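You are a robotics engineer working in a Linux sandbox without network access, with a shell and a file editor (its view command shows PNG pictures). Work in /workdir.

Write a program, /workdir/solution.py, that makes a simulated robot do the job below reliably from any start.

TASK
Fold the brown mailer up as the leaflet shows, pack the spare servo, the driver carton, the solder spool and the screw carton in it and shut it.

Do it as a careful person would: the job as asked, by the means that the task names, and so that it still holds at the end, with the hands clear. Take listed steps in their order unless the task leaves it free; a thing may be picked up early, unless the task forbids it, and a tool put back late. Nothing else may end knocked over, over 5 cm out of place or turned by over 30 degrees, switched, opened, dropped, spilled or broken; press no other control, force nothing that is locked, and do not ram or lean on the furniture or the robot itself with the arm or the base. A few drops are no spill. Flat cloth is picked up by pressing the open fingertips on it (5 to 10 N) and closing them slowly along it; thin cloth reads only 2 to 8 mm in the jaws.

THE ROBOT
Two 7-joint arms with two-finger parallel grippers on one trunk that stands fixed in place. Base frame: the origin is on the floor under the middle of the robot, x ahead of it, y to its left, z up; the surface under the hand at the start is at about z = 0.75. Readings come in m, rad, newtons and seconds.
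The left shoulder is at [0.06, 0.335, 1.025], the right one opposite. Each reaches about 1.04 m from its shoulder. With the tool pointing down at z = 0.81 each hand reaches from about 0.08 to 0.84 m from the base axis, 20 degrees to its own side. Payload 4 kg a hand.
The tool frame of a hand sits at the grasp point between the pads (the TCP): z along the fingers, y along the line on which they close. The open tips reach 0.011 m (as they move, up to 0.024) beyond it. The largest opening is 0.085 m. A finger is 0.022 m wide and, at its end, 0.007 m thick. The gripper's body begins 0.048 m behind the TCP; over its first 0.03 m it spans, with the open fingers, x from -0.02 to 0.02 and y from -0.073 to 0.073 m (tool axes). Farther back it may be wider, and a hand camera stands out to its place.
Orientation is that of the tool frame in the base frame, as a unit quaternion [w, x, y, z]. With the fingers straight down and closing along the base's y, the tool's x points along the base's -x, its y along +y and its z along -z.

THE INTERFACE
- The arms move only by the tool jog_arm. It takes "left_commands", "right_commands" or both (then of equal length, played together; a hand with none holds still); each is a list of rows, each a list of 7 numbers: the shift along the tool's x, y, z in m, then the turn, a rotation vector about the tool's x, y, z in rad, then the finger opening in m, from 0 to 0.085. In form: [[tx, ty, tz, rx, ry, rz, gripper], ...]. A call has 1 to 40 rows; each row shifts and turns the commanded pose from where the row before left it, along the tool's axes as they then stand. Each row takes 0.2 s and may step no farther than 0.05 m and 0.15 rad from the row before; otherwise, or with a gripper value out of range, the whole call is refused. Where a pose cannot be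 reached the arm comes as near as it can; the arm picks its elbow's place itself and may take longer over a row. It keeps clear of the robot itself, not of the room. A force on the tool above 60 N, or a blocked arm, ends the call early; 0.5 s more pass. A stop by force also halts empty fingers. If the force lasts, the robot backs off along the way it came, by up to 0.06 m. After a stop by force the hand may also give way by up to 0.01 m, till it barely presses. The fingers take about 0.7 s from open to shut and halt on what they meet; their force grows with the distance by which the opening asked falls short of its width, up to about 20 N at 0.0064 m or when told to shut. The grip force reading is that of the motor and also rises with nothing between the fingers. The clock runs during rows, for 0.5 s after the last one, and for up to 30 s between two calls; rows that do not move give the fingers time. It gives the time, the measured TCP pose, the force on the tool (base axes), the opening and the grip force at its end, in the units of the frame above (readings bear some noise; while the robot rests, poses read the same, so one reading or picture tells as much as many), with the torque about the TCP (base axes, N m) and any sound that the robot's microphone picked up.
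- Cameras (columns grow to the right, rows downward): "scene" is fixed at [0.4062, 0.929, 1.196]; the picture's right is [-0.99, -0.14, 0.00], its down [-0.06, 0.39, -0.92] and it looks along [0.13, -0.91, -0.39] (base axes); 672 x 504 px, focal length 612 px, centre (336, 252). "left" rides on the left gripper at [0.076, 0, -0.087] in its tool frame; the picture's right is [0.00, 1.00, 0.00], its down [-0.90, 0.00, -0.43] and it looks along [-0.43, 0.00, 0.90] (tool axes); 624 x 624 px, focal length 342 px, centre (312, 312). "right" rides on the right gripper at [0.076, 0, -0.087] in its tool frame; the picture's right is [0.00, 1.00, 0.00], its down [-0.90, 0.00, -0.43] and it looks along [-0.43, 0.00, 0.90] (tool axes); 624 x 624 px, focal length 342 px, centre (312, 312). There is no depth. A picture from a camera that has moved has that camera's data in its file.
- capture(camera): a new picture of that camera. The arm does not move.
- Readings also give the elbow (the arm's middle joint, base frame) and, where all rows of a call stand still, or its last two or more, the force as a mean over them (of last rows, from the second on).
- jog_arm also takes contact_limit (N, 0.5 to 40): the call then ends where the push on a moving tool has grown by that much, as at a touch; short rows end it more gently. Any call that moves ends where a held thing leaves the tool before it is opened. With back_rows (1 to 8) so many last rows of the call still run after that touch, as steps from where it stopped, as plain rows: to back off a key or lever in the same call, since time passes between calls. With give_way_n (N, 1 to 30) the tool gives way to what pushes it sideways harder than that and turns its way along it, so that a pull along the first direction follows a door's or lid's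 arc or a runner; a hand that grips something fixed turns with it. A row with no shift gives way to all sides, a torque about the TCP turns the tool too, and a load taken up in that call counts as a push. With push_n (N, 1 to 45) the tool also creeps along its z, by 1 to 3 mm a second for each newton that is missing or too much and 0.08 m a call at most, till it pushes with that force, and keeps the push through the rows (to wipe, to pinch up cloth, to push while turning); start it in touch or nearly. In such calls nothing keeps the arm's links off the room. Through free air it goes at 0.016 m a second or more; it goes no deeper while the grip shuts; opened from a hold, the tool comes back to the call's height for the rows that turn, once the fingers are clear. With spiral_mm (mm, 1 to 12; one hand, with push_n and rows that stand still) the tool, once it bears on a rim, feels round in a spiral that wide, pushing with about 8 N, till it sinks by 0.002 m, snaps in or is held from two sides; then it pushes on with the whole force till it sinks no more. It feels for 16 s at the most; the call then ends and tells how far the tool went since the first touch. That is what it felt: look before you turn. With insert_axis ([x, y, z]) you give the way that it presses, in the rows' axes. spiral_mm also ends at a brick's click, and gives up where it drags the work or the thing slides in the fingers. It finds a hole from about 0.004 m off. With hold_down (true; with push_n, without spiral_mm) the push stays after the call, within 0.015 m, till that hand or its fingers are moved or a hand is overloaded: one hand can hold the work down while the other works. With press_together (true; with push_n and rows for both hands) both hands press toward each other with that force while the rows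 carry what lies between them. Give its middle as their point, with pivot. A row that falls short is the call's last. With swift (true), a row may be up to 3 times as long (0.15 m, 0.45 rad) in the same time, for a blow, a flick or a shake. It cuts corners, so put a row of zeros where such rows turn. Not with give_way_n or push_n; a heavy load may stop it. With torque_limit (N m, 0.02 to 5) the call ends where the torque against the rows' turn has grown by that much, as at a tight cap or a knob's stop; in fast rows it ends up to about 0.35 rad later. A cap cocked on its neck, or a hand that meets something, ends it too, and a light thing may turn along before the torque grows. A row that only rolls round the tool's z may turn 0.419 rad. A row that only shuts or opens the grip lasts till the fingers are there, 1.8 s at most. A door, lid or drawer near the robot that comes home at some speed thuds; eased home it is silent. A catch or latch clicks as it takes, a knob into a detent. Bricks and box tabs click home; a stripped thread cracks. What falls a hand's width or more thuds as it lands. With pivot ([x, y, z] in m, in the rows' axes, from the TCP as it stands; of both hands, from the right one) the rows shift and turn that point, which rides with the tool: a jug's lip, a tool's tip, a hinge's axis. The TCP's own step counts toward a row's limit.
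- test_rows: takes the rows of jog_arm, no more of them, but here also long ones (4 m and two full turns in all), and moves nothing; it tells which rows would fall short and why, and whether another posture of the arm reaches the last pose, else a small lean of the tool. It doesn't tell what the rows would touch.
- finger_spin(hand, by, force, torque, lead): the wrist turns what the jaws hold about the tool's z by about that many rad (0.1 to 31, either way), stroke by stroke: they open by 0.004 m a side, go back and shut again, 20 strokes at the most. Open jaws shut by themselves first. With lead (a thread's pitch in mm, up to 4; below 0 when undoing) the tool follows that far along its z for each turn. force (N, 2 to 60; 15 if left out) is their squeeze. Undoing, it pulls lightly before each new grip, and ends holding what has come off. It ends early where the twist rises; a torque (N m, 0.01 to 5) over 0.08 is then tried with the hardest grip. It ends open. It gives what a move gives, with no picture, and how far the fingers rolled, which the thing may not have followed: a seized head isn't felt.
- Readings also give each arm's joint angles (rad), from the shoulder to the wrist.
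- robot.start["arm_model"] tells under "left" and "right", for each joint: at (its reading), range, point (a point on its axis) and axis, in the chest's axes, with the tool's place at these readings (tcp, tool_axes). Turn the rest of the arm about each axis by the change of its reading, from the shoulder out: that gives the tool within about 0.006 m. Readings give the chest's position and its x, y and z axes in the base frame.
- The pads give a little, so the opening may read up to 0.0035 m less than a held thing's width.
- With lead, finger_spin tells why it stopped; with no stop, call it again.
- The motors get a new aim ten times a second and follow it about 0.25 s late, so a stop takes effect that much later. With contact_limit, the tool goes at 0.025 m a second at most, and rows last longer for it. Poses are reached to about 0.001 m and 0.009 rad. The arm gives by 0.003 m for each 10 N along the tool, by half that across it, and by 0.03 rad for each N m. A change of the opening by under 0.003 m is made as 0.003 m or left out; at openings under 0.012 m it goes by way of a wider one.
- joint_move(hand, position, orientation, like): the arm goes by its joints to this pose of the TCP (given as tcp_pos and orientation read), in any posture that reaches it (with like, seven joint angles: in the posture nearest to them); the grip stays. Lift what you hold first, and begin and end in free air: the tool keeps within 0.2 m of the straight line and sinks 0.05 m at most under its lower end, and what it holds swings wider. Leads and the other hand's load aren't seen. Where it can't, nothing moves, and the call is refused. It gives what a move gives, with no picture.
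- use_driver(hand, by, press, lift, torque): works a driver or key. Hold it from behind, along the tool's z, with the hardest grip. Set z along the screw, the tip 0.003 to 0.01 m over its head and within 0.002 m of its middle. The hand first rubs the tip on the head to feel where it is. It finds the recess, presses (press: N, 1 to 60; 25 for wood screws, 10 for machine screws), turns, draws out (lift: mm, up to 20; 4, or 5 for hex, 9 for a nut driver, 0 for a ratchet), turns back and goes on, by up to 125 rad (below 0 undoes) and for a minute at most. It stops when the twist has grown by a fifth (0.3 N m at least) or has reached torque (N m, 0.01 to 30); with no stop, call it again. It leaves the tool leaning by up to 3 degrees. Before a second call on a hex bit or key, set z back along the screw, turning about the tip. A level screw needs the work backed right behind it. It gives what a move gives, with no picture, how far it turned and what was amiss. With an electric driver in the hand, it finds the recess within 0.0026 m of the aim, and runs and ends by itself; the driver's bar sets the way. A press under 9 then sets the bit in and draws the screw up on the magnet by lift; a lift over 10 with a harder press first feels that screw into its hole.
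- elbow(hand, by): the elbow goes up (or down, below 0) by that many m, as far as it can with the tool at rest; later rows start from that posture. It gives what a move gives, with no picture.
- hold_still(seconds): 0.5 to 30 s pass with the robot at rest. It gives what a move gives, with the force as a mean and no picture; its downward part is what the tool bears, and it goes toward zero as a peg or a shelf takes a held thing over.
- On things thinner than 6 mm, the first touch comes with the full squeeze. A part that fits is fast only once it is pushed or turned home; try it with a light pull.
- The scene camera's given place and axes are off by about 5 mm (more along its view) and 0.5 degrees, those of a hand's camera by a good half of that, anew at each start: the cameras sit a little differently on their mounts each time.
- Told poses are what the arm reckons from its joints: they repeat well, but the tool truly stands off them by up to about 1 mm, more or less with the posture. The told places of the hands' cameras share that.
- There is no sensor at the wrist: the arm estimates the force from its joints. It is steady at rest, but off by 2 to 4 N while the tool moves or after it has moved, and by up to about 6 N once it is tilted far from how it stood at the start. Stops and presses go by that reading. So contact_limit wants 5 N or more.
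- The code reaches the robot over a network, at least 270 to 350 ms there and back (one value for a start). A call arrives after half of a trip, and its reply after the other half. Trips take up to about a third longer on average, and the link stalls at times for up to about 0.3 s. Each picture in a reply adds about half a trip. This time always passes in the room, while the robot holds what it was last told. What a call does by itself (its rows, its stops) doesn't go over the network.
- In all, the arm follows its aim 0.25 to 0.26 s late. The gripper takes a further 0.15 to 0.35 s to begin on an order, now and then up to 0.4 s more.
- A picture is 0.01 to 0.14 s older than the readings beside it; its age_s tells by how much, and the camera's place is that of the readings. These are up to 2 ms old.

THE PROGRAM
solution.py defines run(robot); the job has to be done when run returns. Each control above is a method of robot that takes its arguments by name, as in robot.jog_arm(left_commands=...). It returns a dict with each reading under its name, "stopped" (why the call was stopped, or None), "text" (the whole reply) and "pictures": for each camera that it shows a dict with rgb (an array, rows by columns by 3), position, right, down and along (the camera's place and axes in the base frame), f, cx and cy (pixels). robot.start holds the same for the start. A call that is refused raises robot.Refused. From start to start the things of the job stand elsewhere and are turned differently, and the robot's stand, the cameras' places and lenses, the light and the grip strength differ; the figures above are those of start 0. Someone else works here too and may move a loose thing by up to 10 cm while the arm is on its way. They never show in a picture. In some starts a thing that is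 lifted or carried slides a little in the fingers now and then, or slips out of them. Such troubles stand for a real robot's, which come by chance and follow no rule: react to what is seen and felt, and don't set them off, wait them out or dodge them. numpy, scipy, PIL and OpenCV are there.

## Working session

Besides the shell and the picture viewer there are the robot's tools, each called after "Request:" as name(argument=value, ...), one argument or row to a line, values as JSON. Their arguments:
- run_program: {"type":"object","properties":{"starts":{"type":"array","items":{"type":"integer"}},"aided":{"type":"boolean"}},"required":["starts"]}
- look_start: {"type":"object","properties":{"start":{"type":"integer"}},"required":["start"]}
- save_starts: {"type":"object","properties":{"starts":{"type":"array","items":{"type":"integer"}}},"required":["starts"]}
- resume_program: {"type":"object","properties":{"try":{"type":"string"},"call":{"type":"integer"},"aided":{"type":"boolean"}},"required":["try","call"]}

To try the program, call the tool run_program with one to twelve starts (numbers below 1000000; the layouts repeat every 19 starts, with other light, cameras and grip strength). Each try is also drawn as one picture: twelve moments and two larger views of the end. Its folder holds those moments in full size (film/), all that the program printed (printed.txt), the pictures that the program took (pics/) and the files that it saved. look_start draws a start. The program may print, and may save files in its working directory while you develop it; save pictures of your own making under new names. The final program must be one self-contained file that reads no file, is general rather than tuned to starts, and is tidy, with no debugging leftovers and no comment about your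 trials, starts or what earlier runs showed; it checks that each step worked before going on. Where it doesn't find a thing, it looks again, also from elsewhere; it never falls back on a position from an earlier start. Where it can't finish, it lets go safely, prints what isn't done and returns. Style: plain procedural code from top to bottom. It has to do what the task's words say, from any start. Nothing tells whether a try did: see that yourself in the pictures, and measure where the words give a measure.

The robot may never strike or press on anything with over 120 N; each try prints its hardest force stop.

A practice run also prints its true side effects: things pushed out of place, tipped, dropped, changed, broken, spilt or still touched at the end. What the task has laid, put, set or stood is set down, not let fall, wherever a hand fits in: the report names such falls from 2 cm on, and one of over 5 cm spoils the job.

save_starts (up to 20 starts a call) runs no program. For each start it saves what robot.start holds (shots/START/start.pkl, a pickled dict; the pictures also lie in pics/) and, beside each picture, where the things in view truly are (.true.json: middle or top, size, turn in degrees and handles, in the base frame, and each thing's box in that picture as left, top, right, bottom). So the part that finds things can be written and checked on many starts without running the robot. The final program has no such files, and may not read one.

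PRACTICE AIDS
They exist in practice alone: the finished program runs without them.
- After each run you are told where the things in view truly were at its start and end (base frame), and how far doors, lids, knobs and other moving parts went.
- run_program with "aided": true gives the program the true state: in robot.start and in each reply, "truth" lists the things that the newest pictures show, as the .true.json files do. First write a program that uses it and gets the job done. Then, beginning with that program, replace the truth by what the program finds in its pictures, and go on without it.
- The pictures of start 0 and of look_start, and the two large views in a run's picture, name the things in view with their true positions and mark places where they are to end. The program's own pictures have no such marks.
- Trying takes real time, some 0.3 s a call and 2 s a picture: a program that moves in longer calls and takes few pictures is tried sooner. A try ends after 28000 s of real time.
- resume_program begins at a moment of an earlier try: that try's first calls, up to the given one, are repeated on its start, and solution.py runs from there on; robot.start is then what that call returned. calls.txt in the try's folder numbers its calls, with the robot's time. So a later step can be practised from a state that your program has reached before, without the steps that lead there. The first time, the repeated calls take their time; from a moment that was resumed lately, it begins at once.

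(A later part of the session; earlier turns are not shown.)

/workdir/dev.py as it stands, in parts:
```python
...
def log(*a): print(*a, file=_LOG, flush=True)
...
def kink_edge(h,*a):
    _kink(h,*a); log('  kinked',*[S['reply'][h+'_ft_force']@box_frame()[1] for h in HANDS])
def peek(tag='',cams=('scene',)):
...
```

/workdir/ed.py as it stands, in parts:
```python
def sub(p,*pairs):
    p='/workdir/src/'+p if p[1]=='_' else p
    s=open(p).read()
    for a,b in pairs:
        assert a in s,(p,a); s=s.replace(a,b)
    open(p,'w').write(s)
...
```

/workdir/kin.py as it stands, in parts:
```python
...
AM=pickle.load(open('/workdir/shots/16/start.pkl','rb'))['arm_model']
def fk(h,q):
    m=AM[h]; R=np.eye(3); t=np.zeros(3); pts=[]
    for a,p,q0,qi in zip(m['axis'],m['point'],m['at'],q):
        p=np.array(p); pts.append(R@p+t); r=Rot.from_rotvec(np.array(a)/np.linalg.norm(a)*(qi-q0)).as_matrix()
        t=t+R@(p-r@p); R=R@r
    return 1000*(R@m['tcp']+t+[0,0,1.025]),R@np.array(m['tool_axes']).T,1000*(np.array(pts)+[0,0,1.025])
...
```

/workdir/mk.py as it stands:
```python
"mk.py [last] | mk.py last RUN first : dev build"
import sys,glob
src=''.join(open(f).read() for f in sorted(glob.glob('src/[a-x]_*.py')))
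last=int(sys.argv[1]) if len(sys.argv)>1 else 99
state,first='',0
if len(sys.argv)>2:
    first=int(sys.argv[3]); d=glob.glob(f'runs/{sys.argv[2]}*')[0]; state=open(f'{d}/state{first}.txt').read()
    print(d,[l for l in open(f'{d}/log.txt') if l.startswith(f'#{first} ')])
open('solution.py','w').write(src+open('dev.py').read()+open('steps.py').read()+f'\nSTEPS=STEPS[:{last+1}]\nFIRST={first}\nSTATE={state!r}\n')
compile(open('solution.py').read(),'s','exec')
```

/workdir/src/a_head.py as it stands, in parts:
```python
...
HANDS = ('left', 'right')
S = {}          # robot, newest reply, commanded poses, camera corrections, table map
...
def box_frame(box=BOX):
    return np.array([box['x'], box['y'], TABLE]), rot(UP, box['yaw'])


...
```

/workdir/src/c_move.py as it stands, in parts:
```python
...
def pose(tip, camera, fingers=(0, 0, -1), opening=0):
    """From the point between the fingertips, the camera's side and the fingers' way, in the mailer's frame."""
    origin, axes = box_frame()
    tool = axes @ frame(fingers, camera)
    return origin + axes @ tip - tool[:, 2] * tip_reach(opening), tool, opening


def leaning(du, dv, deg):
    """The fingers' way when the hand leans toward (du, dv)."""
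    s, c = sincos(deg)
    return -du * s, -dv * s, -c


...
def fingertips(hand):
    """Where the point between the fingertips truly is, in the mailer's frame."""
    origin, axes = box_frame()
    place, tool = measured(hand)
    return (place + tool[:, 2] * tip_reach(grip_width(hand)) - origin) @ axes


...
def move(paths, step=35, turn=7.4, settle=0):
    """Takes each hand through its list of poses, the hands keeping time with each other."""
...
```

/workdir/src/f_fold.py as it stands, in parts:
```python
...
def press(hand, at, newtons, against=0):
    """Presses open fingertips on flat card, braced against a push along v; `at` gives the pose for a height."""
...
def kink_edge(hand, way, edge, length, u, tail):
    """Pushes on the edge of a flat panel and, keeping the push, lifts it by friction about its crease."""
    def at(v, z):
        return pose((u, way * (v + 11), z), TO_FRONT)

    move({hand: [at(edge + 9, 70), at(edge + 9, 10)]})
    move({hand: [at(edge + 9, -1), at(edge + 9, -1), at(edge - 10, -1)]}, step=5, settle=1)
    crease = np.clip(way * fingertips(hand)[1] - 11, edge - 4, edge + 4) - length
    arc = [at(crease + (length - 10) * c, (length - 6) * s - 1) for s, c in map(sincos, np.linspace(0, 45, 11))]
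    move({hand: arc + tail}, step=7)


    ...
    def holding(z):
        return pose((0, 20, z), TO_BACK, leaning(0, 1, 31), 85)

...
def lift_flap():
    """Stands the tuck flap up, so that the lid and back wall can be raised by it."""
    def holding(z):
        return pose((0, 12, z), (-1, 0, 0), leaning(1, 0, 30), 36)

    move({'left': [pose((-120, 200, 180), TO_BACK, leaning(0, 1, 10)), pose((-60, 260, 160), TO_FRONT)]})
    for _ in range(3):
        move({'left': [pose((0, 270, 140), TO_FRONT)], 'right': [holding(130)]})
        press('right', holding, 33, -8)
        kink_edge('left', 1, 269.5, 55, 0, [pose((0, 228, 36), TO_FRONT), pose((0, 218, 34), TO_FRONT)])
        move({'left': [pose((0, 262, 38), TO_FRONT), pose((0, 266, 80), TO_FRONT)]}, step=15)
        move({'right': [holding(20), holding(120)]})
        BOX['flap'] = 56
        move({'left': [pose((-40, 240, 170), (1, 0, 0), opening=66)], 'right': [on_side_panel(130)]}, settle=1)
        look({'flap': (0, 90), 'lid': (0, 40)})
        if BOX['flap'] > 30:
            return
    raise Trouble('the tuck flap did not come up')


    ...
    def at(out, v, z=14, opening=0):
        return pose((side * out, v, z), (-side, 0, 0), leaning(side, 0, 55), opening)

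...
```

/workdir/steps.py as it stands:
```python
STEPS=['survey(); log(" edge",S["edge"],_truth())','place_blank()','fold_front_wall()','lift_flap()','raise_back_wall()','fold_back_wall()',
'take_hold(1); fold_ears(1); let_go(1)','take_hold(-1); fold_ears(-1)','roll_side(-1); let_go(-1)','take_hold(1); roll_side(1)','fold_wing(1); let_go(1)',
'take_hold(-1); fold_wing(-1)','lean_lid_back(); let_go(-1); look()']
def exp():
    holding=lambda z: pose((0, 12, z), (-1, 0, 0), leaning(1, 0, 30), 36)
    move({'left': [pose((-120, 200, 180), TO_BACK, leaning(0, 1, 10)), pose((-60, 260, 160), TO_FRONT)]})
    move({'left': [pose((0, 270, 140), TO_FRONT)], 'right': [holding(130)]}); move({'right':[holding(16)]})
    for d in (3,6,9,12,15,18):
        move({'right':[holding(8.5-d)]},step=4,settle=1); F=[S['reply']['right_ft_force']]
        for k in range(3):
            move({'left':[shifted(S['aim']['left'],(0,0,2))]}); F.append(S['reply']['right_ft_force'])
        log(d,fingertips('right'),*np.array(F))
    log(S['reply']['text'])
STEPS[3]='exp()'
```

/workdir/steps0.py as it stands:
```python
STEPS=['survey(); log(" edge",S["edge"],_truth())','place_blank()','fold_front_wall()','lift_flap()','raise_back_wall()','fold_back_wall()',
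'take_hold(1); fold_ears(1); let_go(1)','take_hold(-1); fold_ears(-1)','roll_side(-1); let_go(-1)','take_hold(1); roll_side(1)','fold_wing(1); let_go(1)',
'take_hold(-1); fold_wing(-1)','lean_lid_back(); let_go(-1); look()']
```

```bash
cd /workdir && cat lib1.py | head -120; cat model.py kin.py; ls runs | tail -12; cat sheet.py ed.py
```

```text
import numpy as np, cv2, pickle, re
from scipy.spatial.transform import Rotation as Rot
np.set_printoptions(suppress=True,precision=1,linewidth=200)
S={}
UP=np.array([0,0,1.])
def quatR(q): return Rot.from_quat([q[1],q[2],q[3],q[0]]).as_matrix()
def Rquat(R):
    q=Rot.from_matrix(R).as_quat(); return [float(q[3]),float(q[0]),float(q[1]),float(q[2])]
def rot(axis,deg): 
    a=np.asarray(axis,float); return Rot.from_rotvec(a/np.linalg.norm(a)*np.radians(deg)).as_matrix()
def frame(z,x):
    z=np.asarray(z,float);z=z/np.linalg.norm(z);x=np.asarray(x,float);x=x-z*(x@z);x/=np.linalg.norm(x)
    return np.column_stack([x,np.cross(z,x),z])
DOWN=frame([0,0,-1],[-1,0,0])
def reach(g): return np.sqrt(57.5**2-(g/2-5.5)**2)-33.4
def init(robot):
    S['robot']=robot; S['r']=robot.start
    for h in ('left','right'):
        S[h]=(*meas(h),min(85,max(0,1000*robot.start[h+'_grip_width'])))
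    S['o']=np.zeros(3);S['B']=np.eye(3)
def meas(h):
    return 1000*np.array(S['r'][h+'_tcp_pos']),quatR(S['r'][h+'_orientation'])
def setbox(x,y,yaw,z=750):
    S['o']=np.array([x,y,z],float);S['B']=rot(UP,yaw)
def P(tip,x=(0,-1,0),z=(0,0,-1),g=0):
    "pose from fingertip centre in box frame; x = camera side"
    R=S['B']@frame(z,x)
    return (S['o']+S['B']@np.asarray(tip,float)-R[:,2]*reach(g),R,g)
def tipnow(h):
    p,R=meas(h); return S['B'].T@(p+R[:,2]*reach(1000*S['r'][h+'_grip_width'])-S['o'])
def force(h): return S['B'].T@np.array(S['r'][h+'_ft_force'])
def split(h,R):
    z=R[:,2]; ax=np.cross([0,0,-1.],z); n=np.linalg.norm(ax)
    sw=ax/max(n,1e-12)*np.arctan2(n,-z[2])
    x=Rot.from_rotvec(-sw).apply(R[:,0]); lo=85 if h=='left' else -85
    return sw,(np.degrees(np.arctan2(x[1],x[0]))-lo)%360+lo
def join(sw,az): return Rot.from_rotvec(sw).as_matrix()@rot(UP,az-180)@DOWN
def angle(h,a,b):
    (s0,a0),(s1,a1)=split(h,a[1]),split(h,b[1])
    if abs(a1-a0)<30: return Rot.from_matrix(a[1].T@b[1]).magnitude()*1.05
    return np.linalg.norm(s1-s0)+np.radians(abs(a1-a0))
def between(h,a,b,t):
    (s0,a0),(s1,a1)=split(h,a[1]),split(h,b[1])
    return (a[0]+(b[0]-a[0])*t,join(s0+(s1-s0)*t,a0+(a1-a0)*t),a[2]+(b[2]-a[2])*t)
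def move(left=None,right=None,step=35,turn=0.13,settle=0,**kw):
    paths={h:([w] if isinstance(w,tuple) else list(w)) for h,w in (('left',left),('right',right)) if w is not None}
    m=max(len(w) for w in paths.values())
    seq={h:[S[h]] for h in paths}
    for i in range(m):
        tg={h:w[min(i,len(w)-1)] for h,w in paths.items()}
        n=1
        for h in paths:
            a=seq[h][-1];b=tg[h]
            n=max(n,int(np.ceil(np.linalg.norm(b[0]-a[0])/step-1e-6)),int(np.ceil(angle(h,a,b)/turn-1e-6)))
        for h in paths:
            a=seq[h][-1]
            seq[h]+=[between(h,a,tg[h],(k+1)/n) for k in range(n)]
    for h in paths: seq[h]+=[seq[h][-1]]*settle
    N=len(next(iter(seq.values())))-1; k=0; again=0
    while k<N:
        cmd={}
        for h in paths:
            q=seq[h][k:k+41]
            cmd[h+'_commands']=[[*map(float,a[1].T@(b[0]-a[0])/1000),*map(float,Rot.from_matrix(a[1].T@b[1]).as_rotvec()),float(np.clip(b[2]/1000,0,0.085))] for a,b in zip(q,q[1:])]
        r=S['r']=S['robot'].jog_arm(**cmd,**kw)
        for h in paths: S[h]=seq[h][min(k+40,N)]
        extra=[l for l in r['text'].split('\n') if not l.startswith(('left_','right_','chest','time','left joints','right joints','hardest','stops so'))]
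        if extra and not(r['stopped'] and 'as much as was asked' in r['stopped'] and len(extra)==1): print('   !!',' | '.join(extra)[:300])
        if r['stopped'] or 'out of reach' in r['text']:
            row=re.search(r'row (\d+)',r['text'])
            j=min(N,k+int(row.group(1))) if row else N
            rest={h:seq[h][max(j-1,1):] if h in paths else [S[h]] for h in ('left','right')}
            for h in rest: S[h]=(*meas(h),seq[h][j][2] if h in paths else S[h][2])
            if r['stopped'] and 'left the tool' in r['stopped']:
                return move(**rest,step=step,turn=turn*1.1,**kw)
            return r['stopped'] or 'reach'
        k+=40
    return None
def shifted(h,d,g=None):
    p,R,g0=S[h]; return (p+S['B']@np.asarray(d,float),R,g0 if g is None else g)
SHORT=lambda n:''.join(w[0] for w in n.split()[2:]).upper() if n.split()[-1] not in('lid',) else 'LID'
def tr(tag='',cams=('scene',)):
    T={}
    for c in cams:
        r=S['robot'].capture(camera=c)
        for t in r.get('truth',[]): T[t['name']]=t
    m=T.get('brown mailer')
    s=''
    if m: s=f"box {S['B'].T@(1000*np.array(m['centre'])-S['o'])} yaw {m['yaw']} tilt {m['tilt']}"
    print(tag,s,' '.join(f"{SHORT(n)}={t['now']:.0f}" for n,t in sorted(T.items()) if 'now' in t and abs(t['now'])>0.4))
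    return T
def st(tag=''):
    print(tag,*[f"{h[0]}: {tipnow(h)} F{force(h)} g{1000*S['r'][h+'_grip_width']:.1f} ey{S['r'][h+'_elbow'][1]:.2f}" for h in ('left','right')])
def truthbox(T=None):
    if T is None: T={t['name']:t for t in S['robot'].start['truth']}
    m=T['brown mailer']; setbox(1000*m['centre'][0],1000*m['centre'][1],m['yaw'])
def hold(h,n=15):
    r=S['r']=S['robot'].jog_arm(**{h+'_commands':[[0,0,0,0,0,0,S[h][2]/1000]]*3},push_n=n,hold_down=True)
    p,R=meas(h); S[h]=(p+R[:,2]*n/2.5,S[h][1],S[h][2])
    return r
import numpy as np
from scipy.spatial import cKDTree
def box(c,h,R=np.eye(3)): return (np.array(c,float),np.array(h,float),R)
def link(a,b,t,w):
    a=np.array([0,*a]);b=np.array([0,*b]);d=b-a;L=np.linalg.norm(d);d/=L
    return box((a+b)/2,[w,t,L/2+t*0.6],np.column_stack([[1,0,0],np.cross(d,[1,0,0]),d]))
def hand(g):
    "boxes in the tool frame (mm)"
    B={}; T=138.4
    y=g/2-5.5; z=np.sqrt(57.5**2-y*y); a=np.arctan2(37,44)-np.arctan2(y,z)
    for s in (1,-1):
        j=np.array([13.2+y,60.9+z-T]); m=lambda p:(s*p[0],p[1])
        B[f'pad{s}']=box([0,s*(g/2+3.5),j[1]+25.7],[11,3.5,18.75])
        B[f'back{s}']=box([0,s*(g/2+10),j[1]+19],[10,3,19.5])
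        B[f'spring{s}']=link(m((13.2,60.9-T)),m(j),6,19)
        o=j+[18,-6.5]; c=np.array([30.6+31.5*np.cos(a)+3.76*np.sin(a),54.9+31.5*np.sin(a)-3.76*np.cos(a)-T])
        B[f'foll{s}']=link(m(j),m(o),6.5,13)
        B[f'coupler{s}']=link(m(o),m(c),6.5,13.5)
        B[f'driver{s}']=link(m((30.6,54.9-T)),m(c),6.5,8)
    B['palm']=box([0,0,57-T],[21,40,17])
    for k in range(3):
        t=np.radians(30*k); R=np.array([[np.cos(t),-np.sin(t),0],[np.sin(t),np.cos(t),0],[0,0,1]])
        B[f'body{k}']=box([0,0,-65-T],[38,10,105],R); R=R@np.array([[0,-1,0],[1,0,0],[0,0,1]]); B[f'body{k+3}']=box([0,0,-65-T],[38,10,105],R)
    B['block']=box([-45,0,-102],[12,18,19])
    t=np.radians(-25.5); B['cam']=box([76+5,0,-87-11],[14,18,13],np.array([[np.cos(t),0,np.sin(t)],[0,1,0],[-np.sin(t),0,np.cos(t)]]))
    B['mount']=box([56,0,-150],[22,46,14]); B['bracket']=box([58,0,-122],[22,10,14])
    return B
def world(pose):
    p,R,g=pose; return {k:(p+R@c,h,R@r) for k,(c,h,r) in hand(g).items()}
def surf(b,step=3):
    c,h,R=b; P=[]
    for i in range(3):
        j,k=(i+1)%3,(i+2)%3
        u,v=np.meshgrid(np.linspace(-h[j],h[j],int(2*h[j]/step)+2),np.linspace(-h[k],h[k],int(2*h[k]/step)+2))
        for s in (1,-1):
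            q=np.zeros((u.size,3)); q[:,i]=s*h[i]; q[:,j]=u.ravel(); q[:,k]=v.ravel(); P.append(q)
    return np.vstack(P)@R.T+c
def sdf(b,P):
    c,h,R=b; q=np.abs((P-c)@R)-h
def gap(A,pts,skip=()):
    "A: boxes; pts: name->points. smallest distances"
    out=[]
    for n,P in pts.items():
        best=min((sdf(b,P).min(),k) for k,b in A.items() if not k.startswith(tuple(skip)) or not skip)
        out.append((round(float(best[0]),1),best[1],n))
    return sorted(out)
def handgap(a,b): return gap(world(a),{k:surf(v,4) for k,v in world(b).items()})[:3]
def draw(im,cam,pose,col=(0,255,0),k=1):
    import cv2
    for c,h,R in world(pose).values():
        V=np.array([[x,y,z] for x in(-1,1) for y in(-1,1) for z in(-1,1)])*h@R.T+c
        d=V/1000-cam['position']; Z=d@cam['along']; U=np.c_[cam['cx']+cam['f']*(d@cam['right'])/Z,cam['cy']+cam['f']*(d@cam['down'])/Z]*k
        for i in range(8):
            for b in (1,2,4):
                if not i&b: cv2.line(im,tuple(map(int,U[i])),tuple(map(int,U[i|b])),col,1,cv2.LINE_AA)

from scipy.spatial.transform import Rotation as Rot
import cv2
def mir(P,su,sv): return [(su*u,sv*v) for u,v in P]
def panels():
    "name: (parent, hinge point, hinge axis, outline)"
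    Q={'base':(None,None,None,[(-83,-54),(83,-54),(83,54),(-83,54)])}
    wall=[(-81.5,54),(81.5,54),(81.5,112),(-81.5,112)]
    ear=[(80,57.5),(127,57.5),(131,60),(131,95),(105,109),(80,110)]
    Q['FW']=('base',(0,-54),(-1,0),mir(wall,1,-1)); Q['BW']=('base',(0,54),(1,0),wall)
    Q['LID']=('BW',(0,112),(1,0),[(-73.5,112),(73.5,112),(73.5,217),(-73.5,217)])
    Q['TF']=('LID',(0,217),(1,0),[(-68,217),(68,217),(68,252),(62,266),(48,272),(-48,272),(-62,266),(-68,252)])
    for n,s in (('L',-1),('R',1)):
        Q[n+'FE']=('FW',(s*80,0),(0,-s),mir(ear,s,-1)); Q[n+'BE']=('BW',(s*80,0),(0,-s),mir(ear,s,1))
        Q[n+'OW']=('base',(s*83,0),(0,-s),mir([(83,-55.5),(141,-55.5),(141,55.5),(83,55.5)],s,1))
        Q[n+'WT']=(n+'OW',(s*141,0),(0,-s),mir([(141,-51),(148,-51),(148,51),(141,51)],s,1))
        Q[n+'IW']=(n+'WT',(s*148,0),(0,-s),mir([(148,-51),(206,-49),(206,49),(148,51)],s,1))
        Q[n+'LW']=('LID',(s*72,0),(0,-s),mir([(72,116),(95,127),(105,137),(122,163),(122,195),(72,212)],s,1))
    return Q
PAN=panels()
def place(A):
    T={'base':(np.eye(3),np.zeros(3))}
    def get(n):
        if n not in T:
            par,p,ax,_=PAN[n]; R0,t0=get(par); p=np.array([*p,1.5]); R=Rot.from_rotvec(np.array([*ax,0])*np.radians(A.get(n,0))).as_matrix()
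            T[n]=(R0@R,t0+R0@(p-R@p))
        return T[n]
    for n in PAN: get(n)
    return T
def cloud(A,step=3):
    T=place(A); out={}
    for n,(_,_,_,O) in PAN.items():
        O=np.array(O,float); lo,hi=O.min(0),O.max(0)
        G=np.stack(np.meshgrid(np.arange(lo[0],hi[0],step),np.arange(lo[1],hi[1],step)),-1).reshape(-1,2); G=G[[cv2.pointPolygonTest(O.astype(np.float32),(float(a),float(b)),False)>=0 for a,b in G]]
        E=np.vstack([np.linspace(a,b,int(np.linalg.norm(b-a)/2)+2) for a,b in zip(O,np.roll(O,-1,0))])
        G=np.vstack([G,E]); G=np.vstack([np.c_[G,np.full(len(G),z)] for z in (0,3)])
        out[n]=G@T[n][0].T+T[n][1]
    return out
import numpy as np, pickle
from scipy.spatial.transform import Rotation as Rot
from scipy.optimize import least_squares
AM=pickle.load(open('/workdir/shots/16/start.pkl','rb'))['arm_model']
def fk(h,q):
    m=AM[h]; R=np.eye(3); t=np.zeros(3); pts=[]
    for a,p,q0,qi in zip(m['axis'],m['point'],m['at'],q):
        p=np.array(p); pts.append(R@p+t); r=Rot.from_rotvec(np.array(a)/np.linalg.norm(a)*(qi-q0)).as_matrix()
        t=t+R@(p-r@p); R=R@r
    return 1000*(R@m['tcp']+t+[0,0,1.025]),R@np.array(m['tool_axes']).T,1000*(np.array(pts)+[0,0,1.025])
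def ik(h,p,R,q0,ey=None):
    lo,hi=np.array(AM[h]['range']).T
    def f(q):
        a,b,J=fk(h,q); return np.r_[a-p,300*Rot.from_matrix(b@R.T).as_rotvec(),0.3*(q-q0),0 if ey is None else 0.1*(J[3,1]-ey)]
    r=least_squares(f,np.clip(q0,lo+1e-3,hi-1e-3),bounds=(lo,hi)); return r.x,np.linalg.norm(r.fun[:6])
if __name__=='__main__':
    np.set_printoptions(suppress=True,precision=2)
    D=np.diag([-1.,1,-1])
    for h,p,ey in (('left',[400,250,1200],400),('right',[400,-130,1200],-330)):
        q,e=ik(h,np.array(p),D,np.array(AM[h]['at']),ey); print(h,q,np.degrees(q),e,fk(h,q)[2][3])
041_start5
041_start7
042_start0
042_start13
042_start7
043_start0
044_start0
045_start0
045_start7
046_start7
047_start7
048_start7
import sys,glob
from PIL import Image
run,cam,n=sys.argv[1],sys.argv[2],int(sys.argv[3]); box=tuple(map(int,sys.argv[4].split(','))) if len(sys.argv)>4 else None
fs=sorted(glob.glob(f'runs/{run}_*/pics/*_{cam}.png'))[-n:]
ims=[Image.open(f).convert('RGB') for f in fs]; ims=[m.crop(box) if box else m for m in ims]
w,h=ims[0].size; c=min(4,len(ims)); W=Image.new('RGB',(w*c,h*((len(ims)+c-1)//c)))
for i,m in enumerate(ims): W.paste(m,(w*(i%c),h*(i//c)))
W.save('v/a.png')
def sub(p,*pairs):
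    p='/workdir/src/'+p if p[1]=='_' else p
    s=open(p).read()
    for a,b in pairs:
        assert a in s,(p,a); s=s.replace(a,b)
    open(p,'w').write(s)
def cut(p,start,end,new):
    p='/workdir/src/'+p; s=open(p).read(); a=s.index(start); b=s.index(end,a+1) if end else len(s)
    open(p,'w').write(s[:a]+new+s[b:])
```

```bash
cd /workdir && cp steps0.py steps.py && for r in 045_start0 045_start7 046_start7 047_start7 048_start7; do echo == $r; cat runs/$r/log.txt | cut -c1-260; done; tail -12 runs/047_start7/calls.txt | cut -c1-300; python3 -c "
import kin,numpy as np
print(np.degrees(kin.AM['right']['range']).round())
print(np.degrees(kin.AM['left']['range']).round())"
```

```text
== 045_start0
#0 survey(); log(" edge",S["edge"],_truth()) call 0 t=0
 edge 285.0 err -0.2,0.6,-0.2 | 
#1 place_blank() call 21 t=46
 look@24 q[0.91] (459,174,61)  err 0.6,0.6,0.1 | 
 look@32 q[0.94] (496,205,-14)  err -1.7,-0.1,-0.5 | 
 look@35 q[0.92] (497,205,-14)  err -0.8,0.0,-0.1 | 
 look@43 q[0.95] (416,195,-90)  err -0.9,-1.2,0.1 | 
#2 fold_front_wall() call 43 t=86
 look@47 q[0.99] (417,194,-90)  err 0.2,-0.3,0.0 | 
  press left [-6.4  1.2 31.7] [ 0.3 21.7  8.2]
  kinked [ 1.4 -0.9 28. ] [-11.4  -3.    2.4]
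 look@59 q[0.98] (421,194,-90) FW~84 err 0.2,-0.1,-0.5 | FW=81
#3 lift_flap() call 59 t=129
  press right [-4.9 -6.9 24.1] [  1.  -13.    2.5]
  kinked [0.2 0.  0.9] [-5.4 -1.3 20.7]
 look@72 q[0.77] (405,196,-89) TF~11 LID~1 err -0.4,-1.0,-0.1 | TF=16
  press right [-5.1 -8.  25.2] [  1.1 -12.6   2.5]
  kinked [4.9 0.2 1.1] [-4.8 -6.9 25.1]
 look@84 q[0.81] (405,197,-89) TF~50 LID~1 err -0.6,-1.2,-0.0 | TF=51
#4 raise_back_wall() call 84 t=190
  press right [-1.  -2.3 18.7] [169.3   0.    7.5]
#5 fold_back_wall() call 93 t=216
   !!94 left hand out of reach, approached as far as the arm can: row 16 (row 16: joint 6 at its end (1 is at the shoulder); short by 0.004 m and 0.052 rad)
FAIL 94 a move was stopped: out of reach
 peek fail err -0.6,-1.2,-0.0 | TF=6 l:[ 25.5 193.1 235.5] F[0.7 2.2 1.3] g0.0 r:[169.3   0.1   7.5] F[ 0.4 -1.6 18. ] g72.3
== 045_start7
#0 survey(); log(" edge",S["edge"],_truth()) call 0 t=0
 edge 186.0 err -0.2,0.1,-0.6 | 
#1 place_blank() call 21 t=47
 look@24 q[0.82] (323,163,-108)  err -1.3,0.3,-0.1 | 
 look@32 q[0.89] (313,193,-90)  err 0.3,-0.6,-0.1 | 
#2 fold_front_wall() call 32 t=66
 look@36 q[0.97] (314,192,-90)  err 1.1,0.3,-0.1 | 
  press left [-4.3  2.  32.8] [-0.5 17.8  7.9]
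  kinked [-1.4  2.  32.5] [-1.5  0.5 -0.8]
 look@48 q[0.87] (316,192,-90) FW~3 err 1.5,0.6,0.2 | FW=2
  press left [-4.6  3.4 37.9] [-0.  18.5  8.1]
  kinked [-3.8  3.2 37.7] [-11.5  -1.8   2.8]
 look@60 q[0.97] (317,192,-90) FW~78 err 0.5,0.9,-0.6 | FW=85 LFE=-7 RFE=-7
#3 lift_flap() call 60 t=140
  press right [-4.6 -8.2 26.8] [ -0.3 -14.3   2.3]
   !!67 stopped in row 9 (right hand): the force on the tool passed its limit at 60 N (the readings are from after the stop)
FAIL 67 a move was stopped: stopped in row 9 (right hand): the force on the tool passed its limit at 60 N (the readings are from after the stop); the commanded pose is now the measured one
 peek fail err 2.5,3.9,0.4 |  l:[  1.6 278.9   0.9] F[-0.8  1.7  0. ] g0.0 r:[ -1.3 -14.3   3.3] F[ 0.7 -0.6  0.9] g85.3
== 046_start7
#2 exp(); fold_front_wall() call 32 t=66
   !!33 left hand out of reach, approached as far as the arm can: row 6 (row 6: joint 6 at its end (1 is at the shoulder); short by 0.019 m and 0.035 rad)
drift [0.2 0.4 0.2] 0.11459152082900123
 look@38 q[0.97] (314,192,-90)  err 0.8,0.2,-0.2 | 
  press left [ 0.1  5.1 33.3] [ 0.6 19.4  7.6]
  kinked [-0.1  5.6 32.8] [  2.4 -13.2   4.9]
 look@51 q[0.97] (314,192,-90) FW~90 err 0.6,0.8,-0.2 | FW=84
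#3 lift_flap() call 51 t=115
   !!56 stopped in row 3 (right hand): the force on the tool passed its limit at 60 N (the readings are from after the stop)
FAIL 56 a move was stopped: stopped in row 3 (right hand): the force on the tool passed its limit at 60 N (the readings are from after the stop); the commanded pose is now the measured one
 peek fail err 1.7,-0.2,-0.2 |  l:[  0.5 269.7 140.2] F[ 0.6  0.4 -1.1] g0.0 r:[ -0.9 -11.1   2.7] F[0.9 0.2 2.6] g85.3
== 047_start7
#3 lift_flap() call 51 t=116
  press right [ 3.1 -6.5 27.5] [-0.3 13.1  7.6]
   !!60 stopped in row 7 (right hand): the force on the tool passed its limit at 60 N (the readings are from after the stop)
FAIL 60 a move was stopped: stopped in row 7 (right hand): the force on the tool passed its limit at 60 N (the readings are from after the stop); the commanded pose is now the measured one
 peek fail err 1.6,6.8,-1.2 | FW=84 l:[ -2.  276.2  19.8] F[ 0.7  0.1 -1.5] g0.0 r:[-0.3 12.6  8.7] F[0.2 0.2 4.2] g36.0
== 048_start7
#3 exp() call 51 t=116
3 [-0.6 12.5  8. ] [-0.6 -0.4  7. ] [-0.5 -0.2  6.7] [-0.5 -0.2  6.7] [-0.5 -0.2  6.9]
6 [-0.7 12.6  7.8] [-1.2 -2.2 11.9] [-1.3 -2.1 11.8] [-1.1 -1.9 11.9] [-1.1 -1.9 11.8]
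9 [-0.9 12.8  7.7] [-1.6 -3.4 15.6] [-1.6 -3.4 15.4] [-1.8 -3.1 15.4] [-1.6 -3.4 15.6]
12 [-1.  12.8  7.7] [-1.9 -3.2 20.1] [-1.9 -3.2 20.2] [-1.9 -3.3 20.1] [-1.7 -3.  20. ]
15 [-1.1 13.   7.7] [-2.5 -4.9 25.4] [-2.4 -4.9 25.3] [-2.4 -4.8 25.4] [-2.5 -4.8 25.6]
18 [-1.4 13.2  7.3] [-3.4 -6.7 30.9] [-3.4 -6.9 31.2] [-3.3 -6.6 30.7] [-3.3 -6.5 30.8]
time: 156.0
left_tcp_pos: [0.5833, 0.191, 0.9498]
left_orientation: [0.002, 0.001, 1.0, 0.002]
left_ft_force: [-0.2, -0.6, -3.3]
left_wrist_torque: [0.23, 0.12, 0.04]
left_grip_width: 0.0
left_finger_force: 32.6
left_joint angles: [-0.202, 0.815, -0.96, 1.272, 0.658, 1.372, 2.419]
left_elbow: [0.3551, 0.3991, 1.3171]
right_tcp_pos: [0.3269, 0.1823, 0.7768]
right_orientation: [-0.184, 0.684, 0.68, 0.187]
right_ft_force: [-3.3, -6.5, 30.8]
right_wrist_torque: [-0.34, 0.2, -0.16]
right_grip_width: 0.0372
right_finger_force: 5.2
right_joint angles: [0.637, 0.846, -0.436, 1.859, -0.124, 0.063, 0.82]
right_elbow: [0.3152, -0.148, 1.3051]
left joints allow a turn about the tool's z of: [0.873, -6.283]
chest position: [-0.0003, -0.0003, 1.0248]
chest axes: [[1.0, 0.0, 0.0004], [0.0, 1.0, 0.0004], [-0.0004, -0.0004, 1.0]]
END t= 156.0
52 123.4 s jog_arm
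53 127.8 s jog_arm
54 129.5 s jog_arm
55 131.1 s jog_arm
56 132.5 s jog_arm
57 133.8 s jog_arm
58 135.8 s jog_arm
59 138.4 s jog_arm
60 140.6 s jog_arm
61 141.0 s capture
62 141.5 s capture
63 142.0 s capture
[[-175.  175.]
 [-126.  126.]
 [-175.  175.]
 [   2.  145.]
 [-175.  175.]
 [-117.  117.]
 [-175.  175.]]
[[-175.  175.]
 [-126.  126.]
 [-175.  175.]
 [   2.  145.]
 [-175.  175.]
 [-117.  117.]
 [-175.  175.]]
```

```bash
cd /workdir && ls runs/047_start7 runs/047_start7/film; cat runs/047_start7/printed.txt | head -20; cat runs/046_start7/printed.txt | head; grep -l "passed its limit" runs/*/printed.txt runs/*/log.txt; python3 - <<'E'
import kin,numpy as np
from scipy.spatial.transform import Rotation as Rot
np.set_printoptions(suppress=True,precision=3)
def J(h,q):
    p,R,_=kin.fk(h,q); M=[]
    for i in range(7):
        d=q.copy(); d[i]+=1e-5; p2,R2,_=kin.fk(h,d); M.append(np.r_[(p2-p)/1000,Rot.from_matrix(R2@R.T).as_rotvec()]/1e-5)
    return np.array(M).T
for h,q in (('right',[0.637,0.846,-0.436,1.859,-0.124,0.063,0.82]),('left',[-0.202, 0.815, -0.96, 1.272, 0.658, 1.372, 2.419])):
    print(np.linalg.svd(J(h,np.array(q)))[1])
E
```

```text
runs/047_start7:
calls.txt
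film
film.png
log.txt
pics
printed.txt
solution.py
state3.txt

runs/047_start7/film:
00_66s.png
01_72s.png
02_79s.png
03_84s.png
04_90s.png
05_96s.png
06_115s.png
07_123s.png
08_131s.png
09_138s.png
10_141s.png
11_142s.png
FAIL a move was stopped: stopped in row 7 (right hand): the force on the tool passed its limit at 60 N (the readings are from after the stop); the commanded pose is now the measured one
FAIL a move was stopped: stopped in row 3 (right hand): the force on the tool passed its limit at 60 N (the readings are from after the stop); the commanded pose is now the measured one
runs/029_start16/printed.txt
runs/042_start7/printed.txt
runs/045_start7/printed.txt
runs/046_start7/printed.txt
runs/047_start7/printed.txt
runs/042_start7/log.txt
runs/045_start7/log.txt
runs/046_start7/log.txt
runs/047_start7/log.txt
[1.928 1.847 1.086 0.319 0.231 0.191]
[1.803 1.674 1.329 0.431 0.326 0.159]
```

```bash
cd /workdir && cat runs/042_start7/log.txt | cut -c1-250; cat runs/042_start0/log.txt | cut -c1-250;  cat runs/042_start13/log.txt | cut -c1-250; grep -n "def s_flap" -A22 ops.py
```

```text
#0 survey(); log(" edge",S["edge"],_truth()) call 0 t=0
 edge 186.0 err -0.3,-0.3,-0.6 | 
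#1 place_blank() call 21 t=46
 look@24 q[0.62, 0.62, 0.62] (322,162,-108)  err -0.6,0.3,0.0 | 
 look@32 q[0.18, 0.9] (322,183,-98)  err 0.1,-0.1,0.1 | 
 look@35 q[0.6, 0.6, 0.6] (323,183,-97)  err -0.6,1.0,0.6 | 
 look@43 q[0.9] (314,191,-90)  err -0.5,0.1,-0.2 | 
#2 fold_front_wall() call 43 t=85
 look@47 q[0.9] (316,190,-90)  err 0.4,1.6,-0.3 | 
 look@58 q[0.86] (319,189,-90) FW~87 err 0.5,1.9,-0.1 | FW=82
#3 lift_flap() call 58 t=127
   !!65 stopped in row 2 (right hand): the force on the tool passed its limit at 60 N (the readings are from after the stop)
FAIL 65 a move was stopped: stopped in row 2 (right hand): the force on the tool passed its limit at 60 N (the readings are from after the stop); the commanded pose is now the measured one
 peek fail err 3.5,8.9,-0.1 |  l:[ -0.6 275.5   1.4] F[ 1.5  1.2 -2. ] g0.0 r:[ -2.1 -13.9   3.3] F[ 0.8 -0.4  0.7] g85.3
#0 survey(); log(" edge",S["edge"],_truth()) call 0 t=0
 edge 285.0 err -0.1,0.4,-0.2 | 
#1 place_blank() call 21 t=46
 look@24 q[0.55, 0.55, 0.55] (460,174,61)  err 1.1,-0.5,-0.3 | 
 look@32 q[0.03, 0.07, 0.86] (421,245,47)  err -1.4,1.5,-0.3 | 
 look@35 q[0.51, 0.5, 0.5] (424,246,47)  err 1.6,0.4,-0.3 | 
 look@43 q[0.02, 0.08, 0.87] (421,282,36)  err -1.1,1.4,-0.3 | 
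 look@46 q[0.58, 0.58, 0.58] (424,282,36)  err 1.2,0.2,-0.3 | 
 look@54 q[0.04, 0.07, 0.87] (440,293,26)  err -1.2,1.0,-0.3 | 
 look@57 q[0.54, 0.54, 0.54] (443,294,26)  err 1.8,0.3,-0.3 | 
 look@65 q[0.03, 0.04, 0.88] (463,286,21)  err -0.6,0.8,-0.4 | 
 look@71 q[0.48, 0.48, 0.48, 0.77] (462,285,20)  err -2.1,0.2,-0.6 | 
 look@79 q[0.02, 0.91] (485,256,9)  err -0.6,0.4,-0.3 | 
 look@85 q[0.44, 0.31, 0.31, 0.72, 0.72, 0.72] (486,256,9)  err 0.3,0.2,-0.2 | 
 look@93 q[0.04, 0.85] (492,239,1)  err -1.6,0.2,-0.5 | 
 look@96 q[0.52, 0.52, 0.52] (494,238,1)  err 0.4,-1.4,-1.2 | 
 look@104 q[0.89] (499,225,-5)  err -1.0,-0.4,-0.6 | 
 look@110 q[0.49, 0.49, 0.49, 0.81] (500,224,-4)  err -0.2,-0.8,-0.5 | 
 look@118 q[0.84] (501,220,-6)  err -1.2,-0.7,0.1 | 
 look@124 q[0.43, 0.43, 0.43, 0.83] (501,221,-6)  err -0.9,-0.5,0.3 | 
 look@132 q[0.89] (496,213,-9)  err -0.6,-0.3,-0.5 | 
 look@135 q[0.52, 0.52, 0.52] (498,213,-9)  err 1.0,-0.1,-0.6 | 
 look@143 q[0.87] (494,213,-8)  err -0.8,-0.2,-0.1 | 
 look@149 q[0.48, 0.48, 0.48, 0.78] (495,213,-8)  err 0.2,-0.0,-0.0 | 
 look@157 q[0.86] (493,214,-8)  err -1.6,0.1,-0.5 | 
 look@160 q[0.51, 0.51, 0.51] (495,214,-9)  err 0.4,0.5,-0.6 | 
 look@168 q[0.92] (493,214,-8)  err -0.8,0.3,-0.5 | 
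FAIL 168 the blank could not be slid into place
 peek fail err -0.8,0.3,-0.5 |  l:[-47.6 161.6 239.9] F[1.1 1.1 1.8] g84.9 r:[  -2.9 -137.1  239.1] F[-0.7 -0.3  0.1] g85.2
#0 survey(); log(" edge",S["edge"],_truth()) call 0 t=0
 edge 189.0 err 0.2,-0.2,-0.0 | 
#1 place_blank() call 21 t=48
 look@24 q[0.6, 0.6, 0.6] (352,163,28)  err 1.7,-0.4,-0.4 | 
 look@32 q[0.88] (396,155,9)  err 1.3,-0.7,0.3 | 
 look@35 q[0.51, 0.51, 0.51] (397,155,9)  err 2.0,-1.1,-0.2 | 
 look@43 q[0.9] (398,155,9)  err 0.7,-0.5,-0.2 | 
 look@46 q[0.55, 0.55, 0.55] (399,154,8)  err 1.8,-0.8,-0.6 | 
 look@54 q[0.91] (399,154,8)  err 1.4,-0.1,0.5 | 
 look@57 q[0.52, 0.52, 0.52] (400,154,8)  err 2.4,-0.1,0.1 | 
 look@65 q[0.89] (401,154,9)  err 1.5,-1.0,0.7 | 
 look@68 q[0.5, 0.5, 0.5] (402,154,8)  err 2.4,-1.0,0.2 | 
 look@76 q[0.92] (401,154,9)  err 0.8,-0.7,0.7 | 
 look@79 q[0.53, 0.53, 0.53] (402,154,8)  err 1.4,-1.1,0.1 | 
 look@87 q[0.89] (401,154,9)  err 1.1,0.2,0.6 | 
 look@90 q[0.5, 0.5, 0.5] (402,154,8)  err 1.8,-0.2,-0.0 | 
 look@98 q[0.91] (401,154,9)  err 1.4,-0.2,0.6 | 
 look@101 q[0.51, 0.51, 0.51] (402,154,8)  err 2.3,-0.2,0.1 | 
 look@109 q[0.89] (401,154,9)  err 1.1,-0.7,0.6 | 
 look@115 q[0.49, 0.49, 0.49, 0.67, 0.67, 0.67] (400,154,8)  err 0.2,-1.0,0.0 | 
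 look@123 q[0.9] (401,154,9)  err 0.9,-0.9,0.6 | 
 look@126 q[0.52, 0.52, 0.52] (402,154,8)  err 1.7,-1.0,0.1 | 
 look@134 q[0.89] (401,154,9)  err 1.0,-0.2,0.5 | 
 look@137 q[0.51, 0.51, 0.51] (402,154,8)  err 2.0,-0.4,0.0 | 
 look@145 q[0.89] (401,154,9)  err 1.0,-0.2,0.5 | 
 look@151 q[0.5, 0.5, 0.5, 0.72, 0.72, 0.72] (400,154,8)  err 0.2,-0.4,0.1 | 
 look@159 q[0.89] (401,154,9)  err 0.9,-0.4,0.6 | 
FAIL 159 the blank could not be slid into place
 peek fail err 0.9,-0.4,0.6 |  l:[ 30.2 198.8 239.1] F[0.7 1.9 0.7] g84.8 r:[-16.4 -98.2 239.9] F[ 1.  -1.5  0.5] g85.2
57:def s_flap():
58-    look()
59-    Z=lean(0,-1,25); U=0
60-    move(left=P([U,292,130],F),right=P([15,-12,130],F,Z,85))
61-    press('right',(0,-12),35,F,Z,85,via=100)
62-    kink('left',(0,1),272,55,U,F,45,tail=[P([U,228,36],F),P([U,218,34],F)]); tr('kink'); follow()
63-    move(left=[P([U,262,38],F),P([U,266,80],F)],step=15); tr('rest')
64-def s_raise():
65-    U=25; X=(1,0,0); Z=lean(1,0,30)
66-    release('right',110)
67-    move(left=[P([U,232,80],X,g=66)],right=P([168,0,110],(-1,0,0),Z,70)); look()
68-    press('right',(168,0),30,(-1,0,0),Z,70)
69-    move(left=[P([U,232,22],X,g=66)])
70-    move(left=[P([U,217,22],X,g=30),P([U,217,22],X,g=0)],step=5,settle=4); st('pinch'); tr()
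71-    def at(p):
72-        s,c=sc(p); r=163; l=np.interp(p,[100,145],[0,15]); ls,lc=sc(l)
73-        return P([U,54+r*c-22*ls,r*s+22*lc],X,lean(0,-1,l))
74-    for A in (np.linspace(5,45,9),np.linspace(50,100,9),np.linspace(105,130,5),np.linspace(135,148,3)):
75-        move(left=[at(p) for p in A],step=18); st(); tr(A[-1])
76-    S['robot'].hold_still(seconds=8)
77-    move(left=[at(p) for p in np.linspace(143,86,10)],step=20); st(); tr()
78-    move(left=[shifted('left',[0,0,0],50)]*4+[shifted('left',[0,0,70],50)]); tr('free')
79-    release('right',150); tr('done')
```

View /workdir/runs/047_start7/film/09_138s.png

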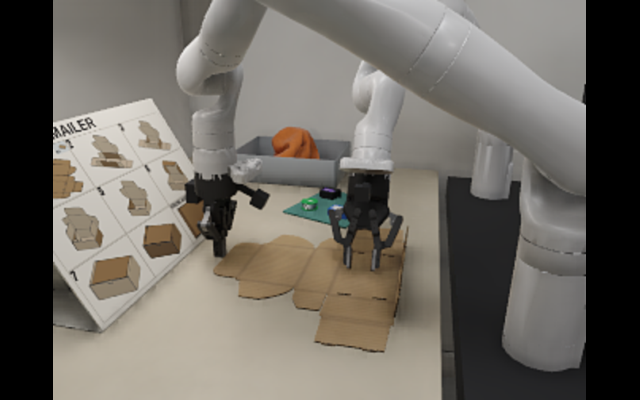

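```bash
cd /workdir && grep -n "def lift_flap" -A16 runs/045_start0/solution.py; grep -n "def press" -A12 runs/045_start0/solution.py
```

```text
745:def lift_flap():
746-    """Stands the tuck flap up, so that the lid and back wall can be raised by it."""
747-    def holding(z):
748-        return pose((0, -12, z), TO_FRONT, opening=85)
749-
750-    move({'left': [pose((-120, 200, 180), TO_BACK, leaning(0, 1, 10)), pose((-60, 260, 160), TO_FRONT)]})
751-    for attempt in range(3):
752-        move({'left': [pose((0, 270, 140), TO_FRONT)], 'right': [holding(130)]})
753-        press('right', holding, 34 + 3 * attempt)
754-        kink_edge('left', 1, 269.5, 55, 0, [pose((0, 228, 36), TO_FRONT), pose((0, 218, 34), TO_FRONT)])
755-        move({'left': [pose((0, 262, 38), TO_FRONT), pose((0, 266, 80), TO_FRONT)]}, step=15)
756-        move({'right': [holding(20), holding(120)]})
757-        BOX['flap'] = 56
758-        move({'left': [pose((-40, 240, 170), (1, 0, 0), opening=66)], 'right': [on_side_panel(130)]}, settle=1)
759-        look({'flap': (0, 90), 'lid': (0, 40)})
760-        if BOX['flap'] > 30:
761-            return
689:def press(hand, at, newtons):
690-    """Presses open fingertips on flat card with about that force; `at` gives the pose for a height."""
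691-    low = 3 + 11 * abs(at(0)[1][2, 0])
692-    move({hand: [at(low + 40), at(low + 8)]})
693-    move({hand: [at(low - 7)]}, step=5, settle=1)
694-    force = S['reply'][hand + '_ft_force'][2]
695-    if force < 6:
696-        raise Trouble('the holding hand does not bear on the card')
697-    move({hand: [at(low - 7 - np.clip((newtons - force) / max(force / 7, 2.5), 0, 9))]}, step=4, settle=1)
698-
699-
700-def kink_edge(hand, way, edge, length, u, tail):
701-    """Pushes on the edge of a flat panel and, keeping the push, lifts it by friction about its crease."""
--
1012:def press(h,at,n):
1013-    _press(h,at,n); log('  press',h,np.array(S['reply'][h+'_ft_force']),fingertips(h))
1014-_kink=kink_edge
1015-def kink_edge(h,*a):
1016-    _kink(h,*a); log('  kinked',*[np.array(S['reply'][h+'_ft_force']) for h in HANDS])
1017-def peek(tag='',cams=('scene',)):
1018-    for c in cams: S['robot'].capture(camera=c)
1019-    log(' peek',tag,_truth(),*[f"{h[0]}:{fingertips(h)} F{np.array(S['reply'][h+'_ft_force'])@box_frame()[1]} g{grip_width(h):.1f}" for h in HANDS])
1020-def run(robot):
1021-    S.update(robot=_Robot(robot), reply=robot.start, clicks=0)
1022-    if STATE:
1023-        s,b,_N[0]=pickle.loads(zlib.decompress(base64.b64decode(STATE))); S.update(s); BOX.update(b); S['room']=S['room'].astype(np.float32)
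1024-    try:
```

```bash
cd /workdir
python3 - <<'E'
from ed import *
sub('f_fold.py',('''    move({hand: [at(edge + 9, -1), at(edge + 9, -1), at(edge - 10, -1)]}, step=5, settle=1)
    crease = np.clip(way * fingertips(hand)[1] - 11, edge - 4, edge + 4) - length
    arc = [at(crease + (length - 10) * c, (length - 6) * s - 1) for s, c in map(sincos, np.linspace(0, 45, 11))]
''','''    move({hand: [at(edge + 9, -1)]}, step=5, settle=1)
    felt = edge
    for _ in range(2):
        move({hand: [at(felt - 10, -1)]}, step=5, settle=1)
        felt = np.clip(way * fingertips(hand)[1] - 11, edge - 8, edge + 4)
    arc = [at(felt - length + (length - 10) * c, (length - 6) * s - 1) for s, c in map(sincos, np.linspace(0, 45, 11))]
'''),
('''    def holding(z):
        return pose((0, 12, z), (-1, 0, 0), leaning(1, 0, 30), 36)
''','''    def holding(z):
        """One finger is on the base, the other stands before the front wall and keeps the blank from sliding."""
        return pose((0, np.interp(z, (16, 50), (-13, -30)), z), (-1, 0, 0), leaning(1, 0, 30), 85)
'''),
('''        press('right', holding, 33, -8)
''','''        press('right', holding, 16)
'''),
("move({'right': [holding(20), holding(120)]})","move({'right': [holding(16), holding(50), holding(120)]})"),
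("    move({hand: [at(low + 40), at(low + 8)]})","    move({hand: [at(low + 45), at(low + 7)]})"),
)
sub('dev.py',("log('  kinked',*[S['reply'][h+'_ft_force']@box_frame()[1] for h in HANDS])","log('  kinked',*[f\"{fingertips(h)} F{S['reply'][h+'_ft_force']@box_frame()[1]}\" for h in HANDS])"))
E
python3 mk.py 99 046_start7 3
```

```text
runs/046_start7 ['#3 lift_flap() call 51 t=115\n']
```

Request:
resume_program(
  try="046_start7",
  call=51,
  aided=true,
)

```text
start 7: the program ran to its end; ended at 353 s after 158 calls; force stops 0; side effects: spares box front is still touched; picture: runs/049_start7/film.png
truly, at the start (base frame, m): brown mailer middle [0.322, 0.162, 0.751], turned -108.0 degrees; spare servo middle [0.457, -0.166, 0.766], turned 160.0 degrees; brown mailer inside top [0.325, 0.161, 0.753], turned -108.0 degrees; driver carton middle [0.378, -0.136, 0.764], turned 160.0 degrees; solder spool middle [0.488, -0.081, 0.765], turned 160.0 degrees; screw carton middle [0.409, -0.052, 0.764], turned 160.0 degrees; brown mailer left back ear middle [0.432, 0.235, 0.751], turned to 0.0 degrees (shut 90.0, open 0.0); brown mailer left lid wing middle [0.508, 0.199, 0.751], turned to 0.0 degrees (shut 90.0, open 0.0); brown mailer left wall top middle [0.368, 0.3, 0.751], turned to 0.0 degrees (shut 90.0, open 0.0); brown mailer left inner wall middle [0.378, 0.33, 0.751], turned to 0.0 degrees (shut 90.0, open 0.0); brown mailer left outer wall middle [0.357, 0.269, 0.751], turned to -0.0 degrees (shut 90.0, open 0.0); picking board middle [0.433, -0.109, 0.753], turned 160.0 degrees; brown mailer back wall middle [0.401, 0.136, 0.751], turned to -0.0 degrees (shut 90.0, open 0.0); brown mailer lid middle [0.478, 0.11, 0.751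], turned to -0.0 degrees (shut 90.0, open 0.0); mailer leaflet middle [0.75, 0.238, 0.883], turned -90.0 degrees; brown mailer left front ear middle [0.277, 0.287, 0.751], turned to -0.0 degrees (shut 90.0, open 0.0)
truly, at the end (base frame, m): brown mailer middle [0.38, 0.243, 0.752], turned -89.0 degrees; brown mailer inside top [0.384, 0.243, 0.753], turned -89.0 degrees; brown mailer front wall middle [0.326, 0.242, 0.78], turned to 89.8 degrees (shut 90.0, open 0.0); brown mailer right back ear middle [0.446, 0.142, 0.778], turned to -22.8 degrees (shut 90.0, open 0.0); brown mailer left front ear middle [0.324, 0.346, 0.779], turned to -0.9 degrees (shut 90.0, open 0.0); brown mailer right inner wall middle [0.382, 0.066, 0.752], turned to 0.3 degrees (shut 90.0, open 0.0); brown mailer right wall top middle [0.382, 0.098, 0.752], turned to -0.3 degrees (shut 90.0, open 0.0); brown mailer right outer wall middle [0.381, 0.131, 0.752], turned to 0.1 degrees (shut 90.0, open 0.0); brown mailer right lid wing middle [0.443, 0.151, 0.862], turned to 0.2 degrees (shut 90.0, open 0.0); brown mailer left outer wall middle [0.379, 0.356, 0.752], turned to 0.4 degrees (shut 90.0, open 0.0); brown mailer back wall middle [0.436, 0.244, 0.781], turned to 85.9 degrees (shut 90.0, open 0.0); brown mailer left wall top middle [0.378, 0.388, 0.752], turned to -0.0 degrees (shut 90.0, open 0.0); brown mailer right front ear middle [0.34, 0.143, 0.779], turned to 32.9 degrees (shut 90.0, open 0.0); brown mailer left back ear middle [0.444, 0.346, 0.778], turned to -22.8 degrees (shut 90.0, open 0.0); brown mailer lid middle [0.442, 0.244, 0.862], turned to -0.3 degrees (shut 90.0, open 0.0); brown mailer left lid wing middle [0.441, 0.337, 0.862], turned to 0.2 degrees (shut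 90.0, open 0.0)
truly, parts that move: brown mailer left back ear turns from 90 (shut) to 0 (open) degrees: 0 at the start, -49.1 to 0.4 on the way, -22.8 at the end; brown mailer left lid wing turns from 90 (shut) to 0 (open) degrees: 0 at the start, 0 to 0.2 on the way, 0.2 at the end; brown mailer left wall top turns from 90 (shut) to 0 (open) degrees: 0 at the start, 0 to 0 on the way, -0 at the end; brown mailer left inner wall turns from 90 (shut) to 0 (open) degrees: 0 at the start, 0 to 0 on the way, -0 at the end; brown mailer left outer wall turns from 90 (shut) to 0 (open) degrees: -0 at the start, -0 to 0.4 on the way, 0.4 at the end; brown mailer back wall turns from 90 (shut) to 0 (open) degrees: -0 at the start, -0 to 153.8 on the way, 85.9 at the end; brown mailer lid turns from 90 (shut) to 0 (open) degrees: -0 at the start, -1.2 to 6.5 on the way, -0.3 at the end; brown mailer left front ear turns from 90 (shut) to 0 (open) degrees: -0 at the start, -1 to -0 on the way, -0.9 at the end
FAIL a move was stopped: stopped in row 10 (right hand): the arm was blocked (upper arm on something outside); the commanded pose is now the measured one
```

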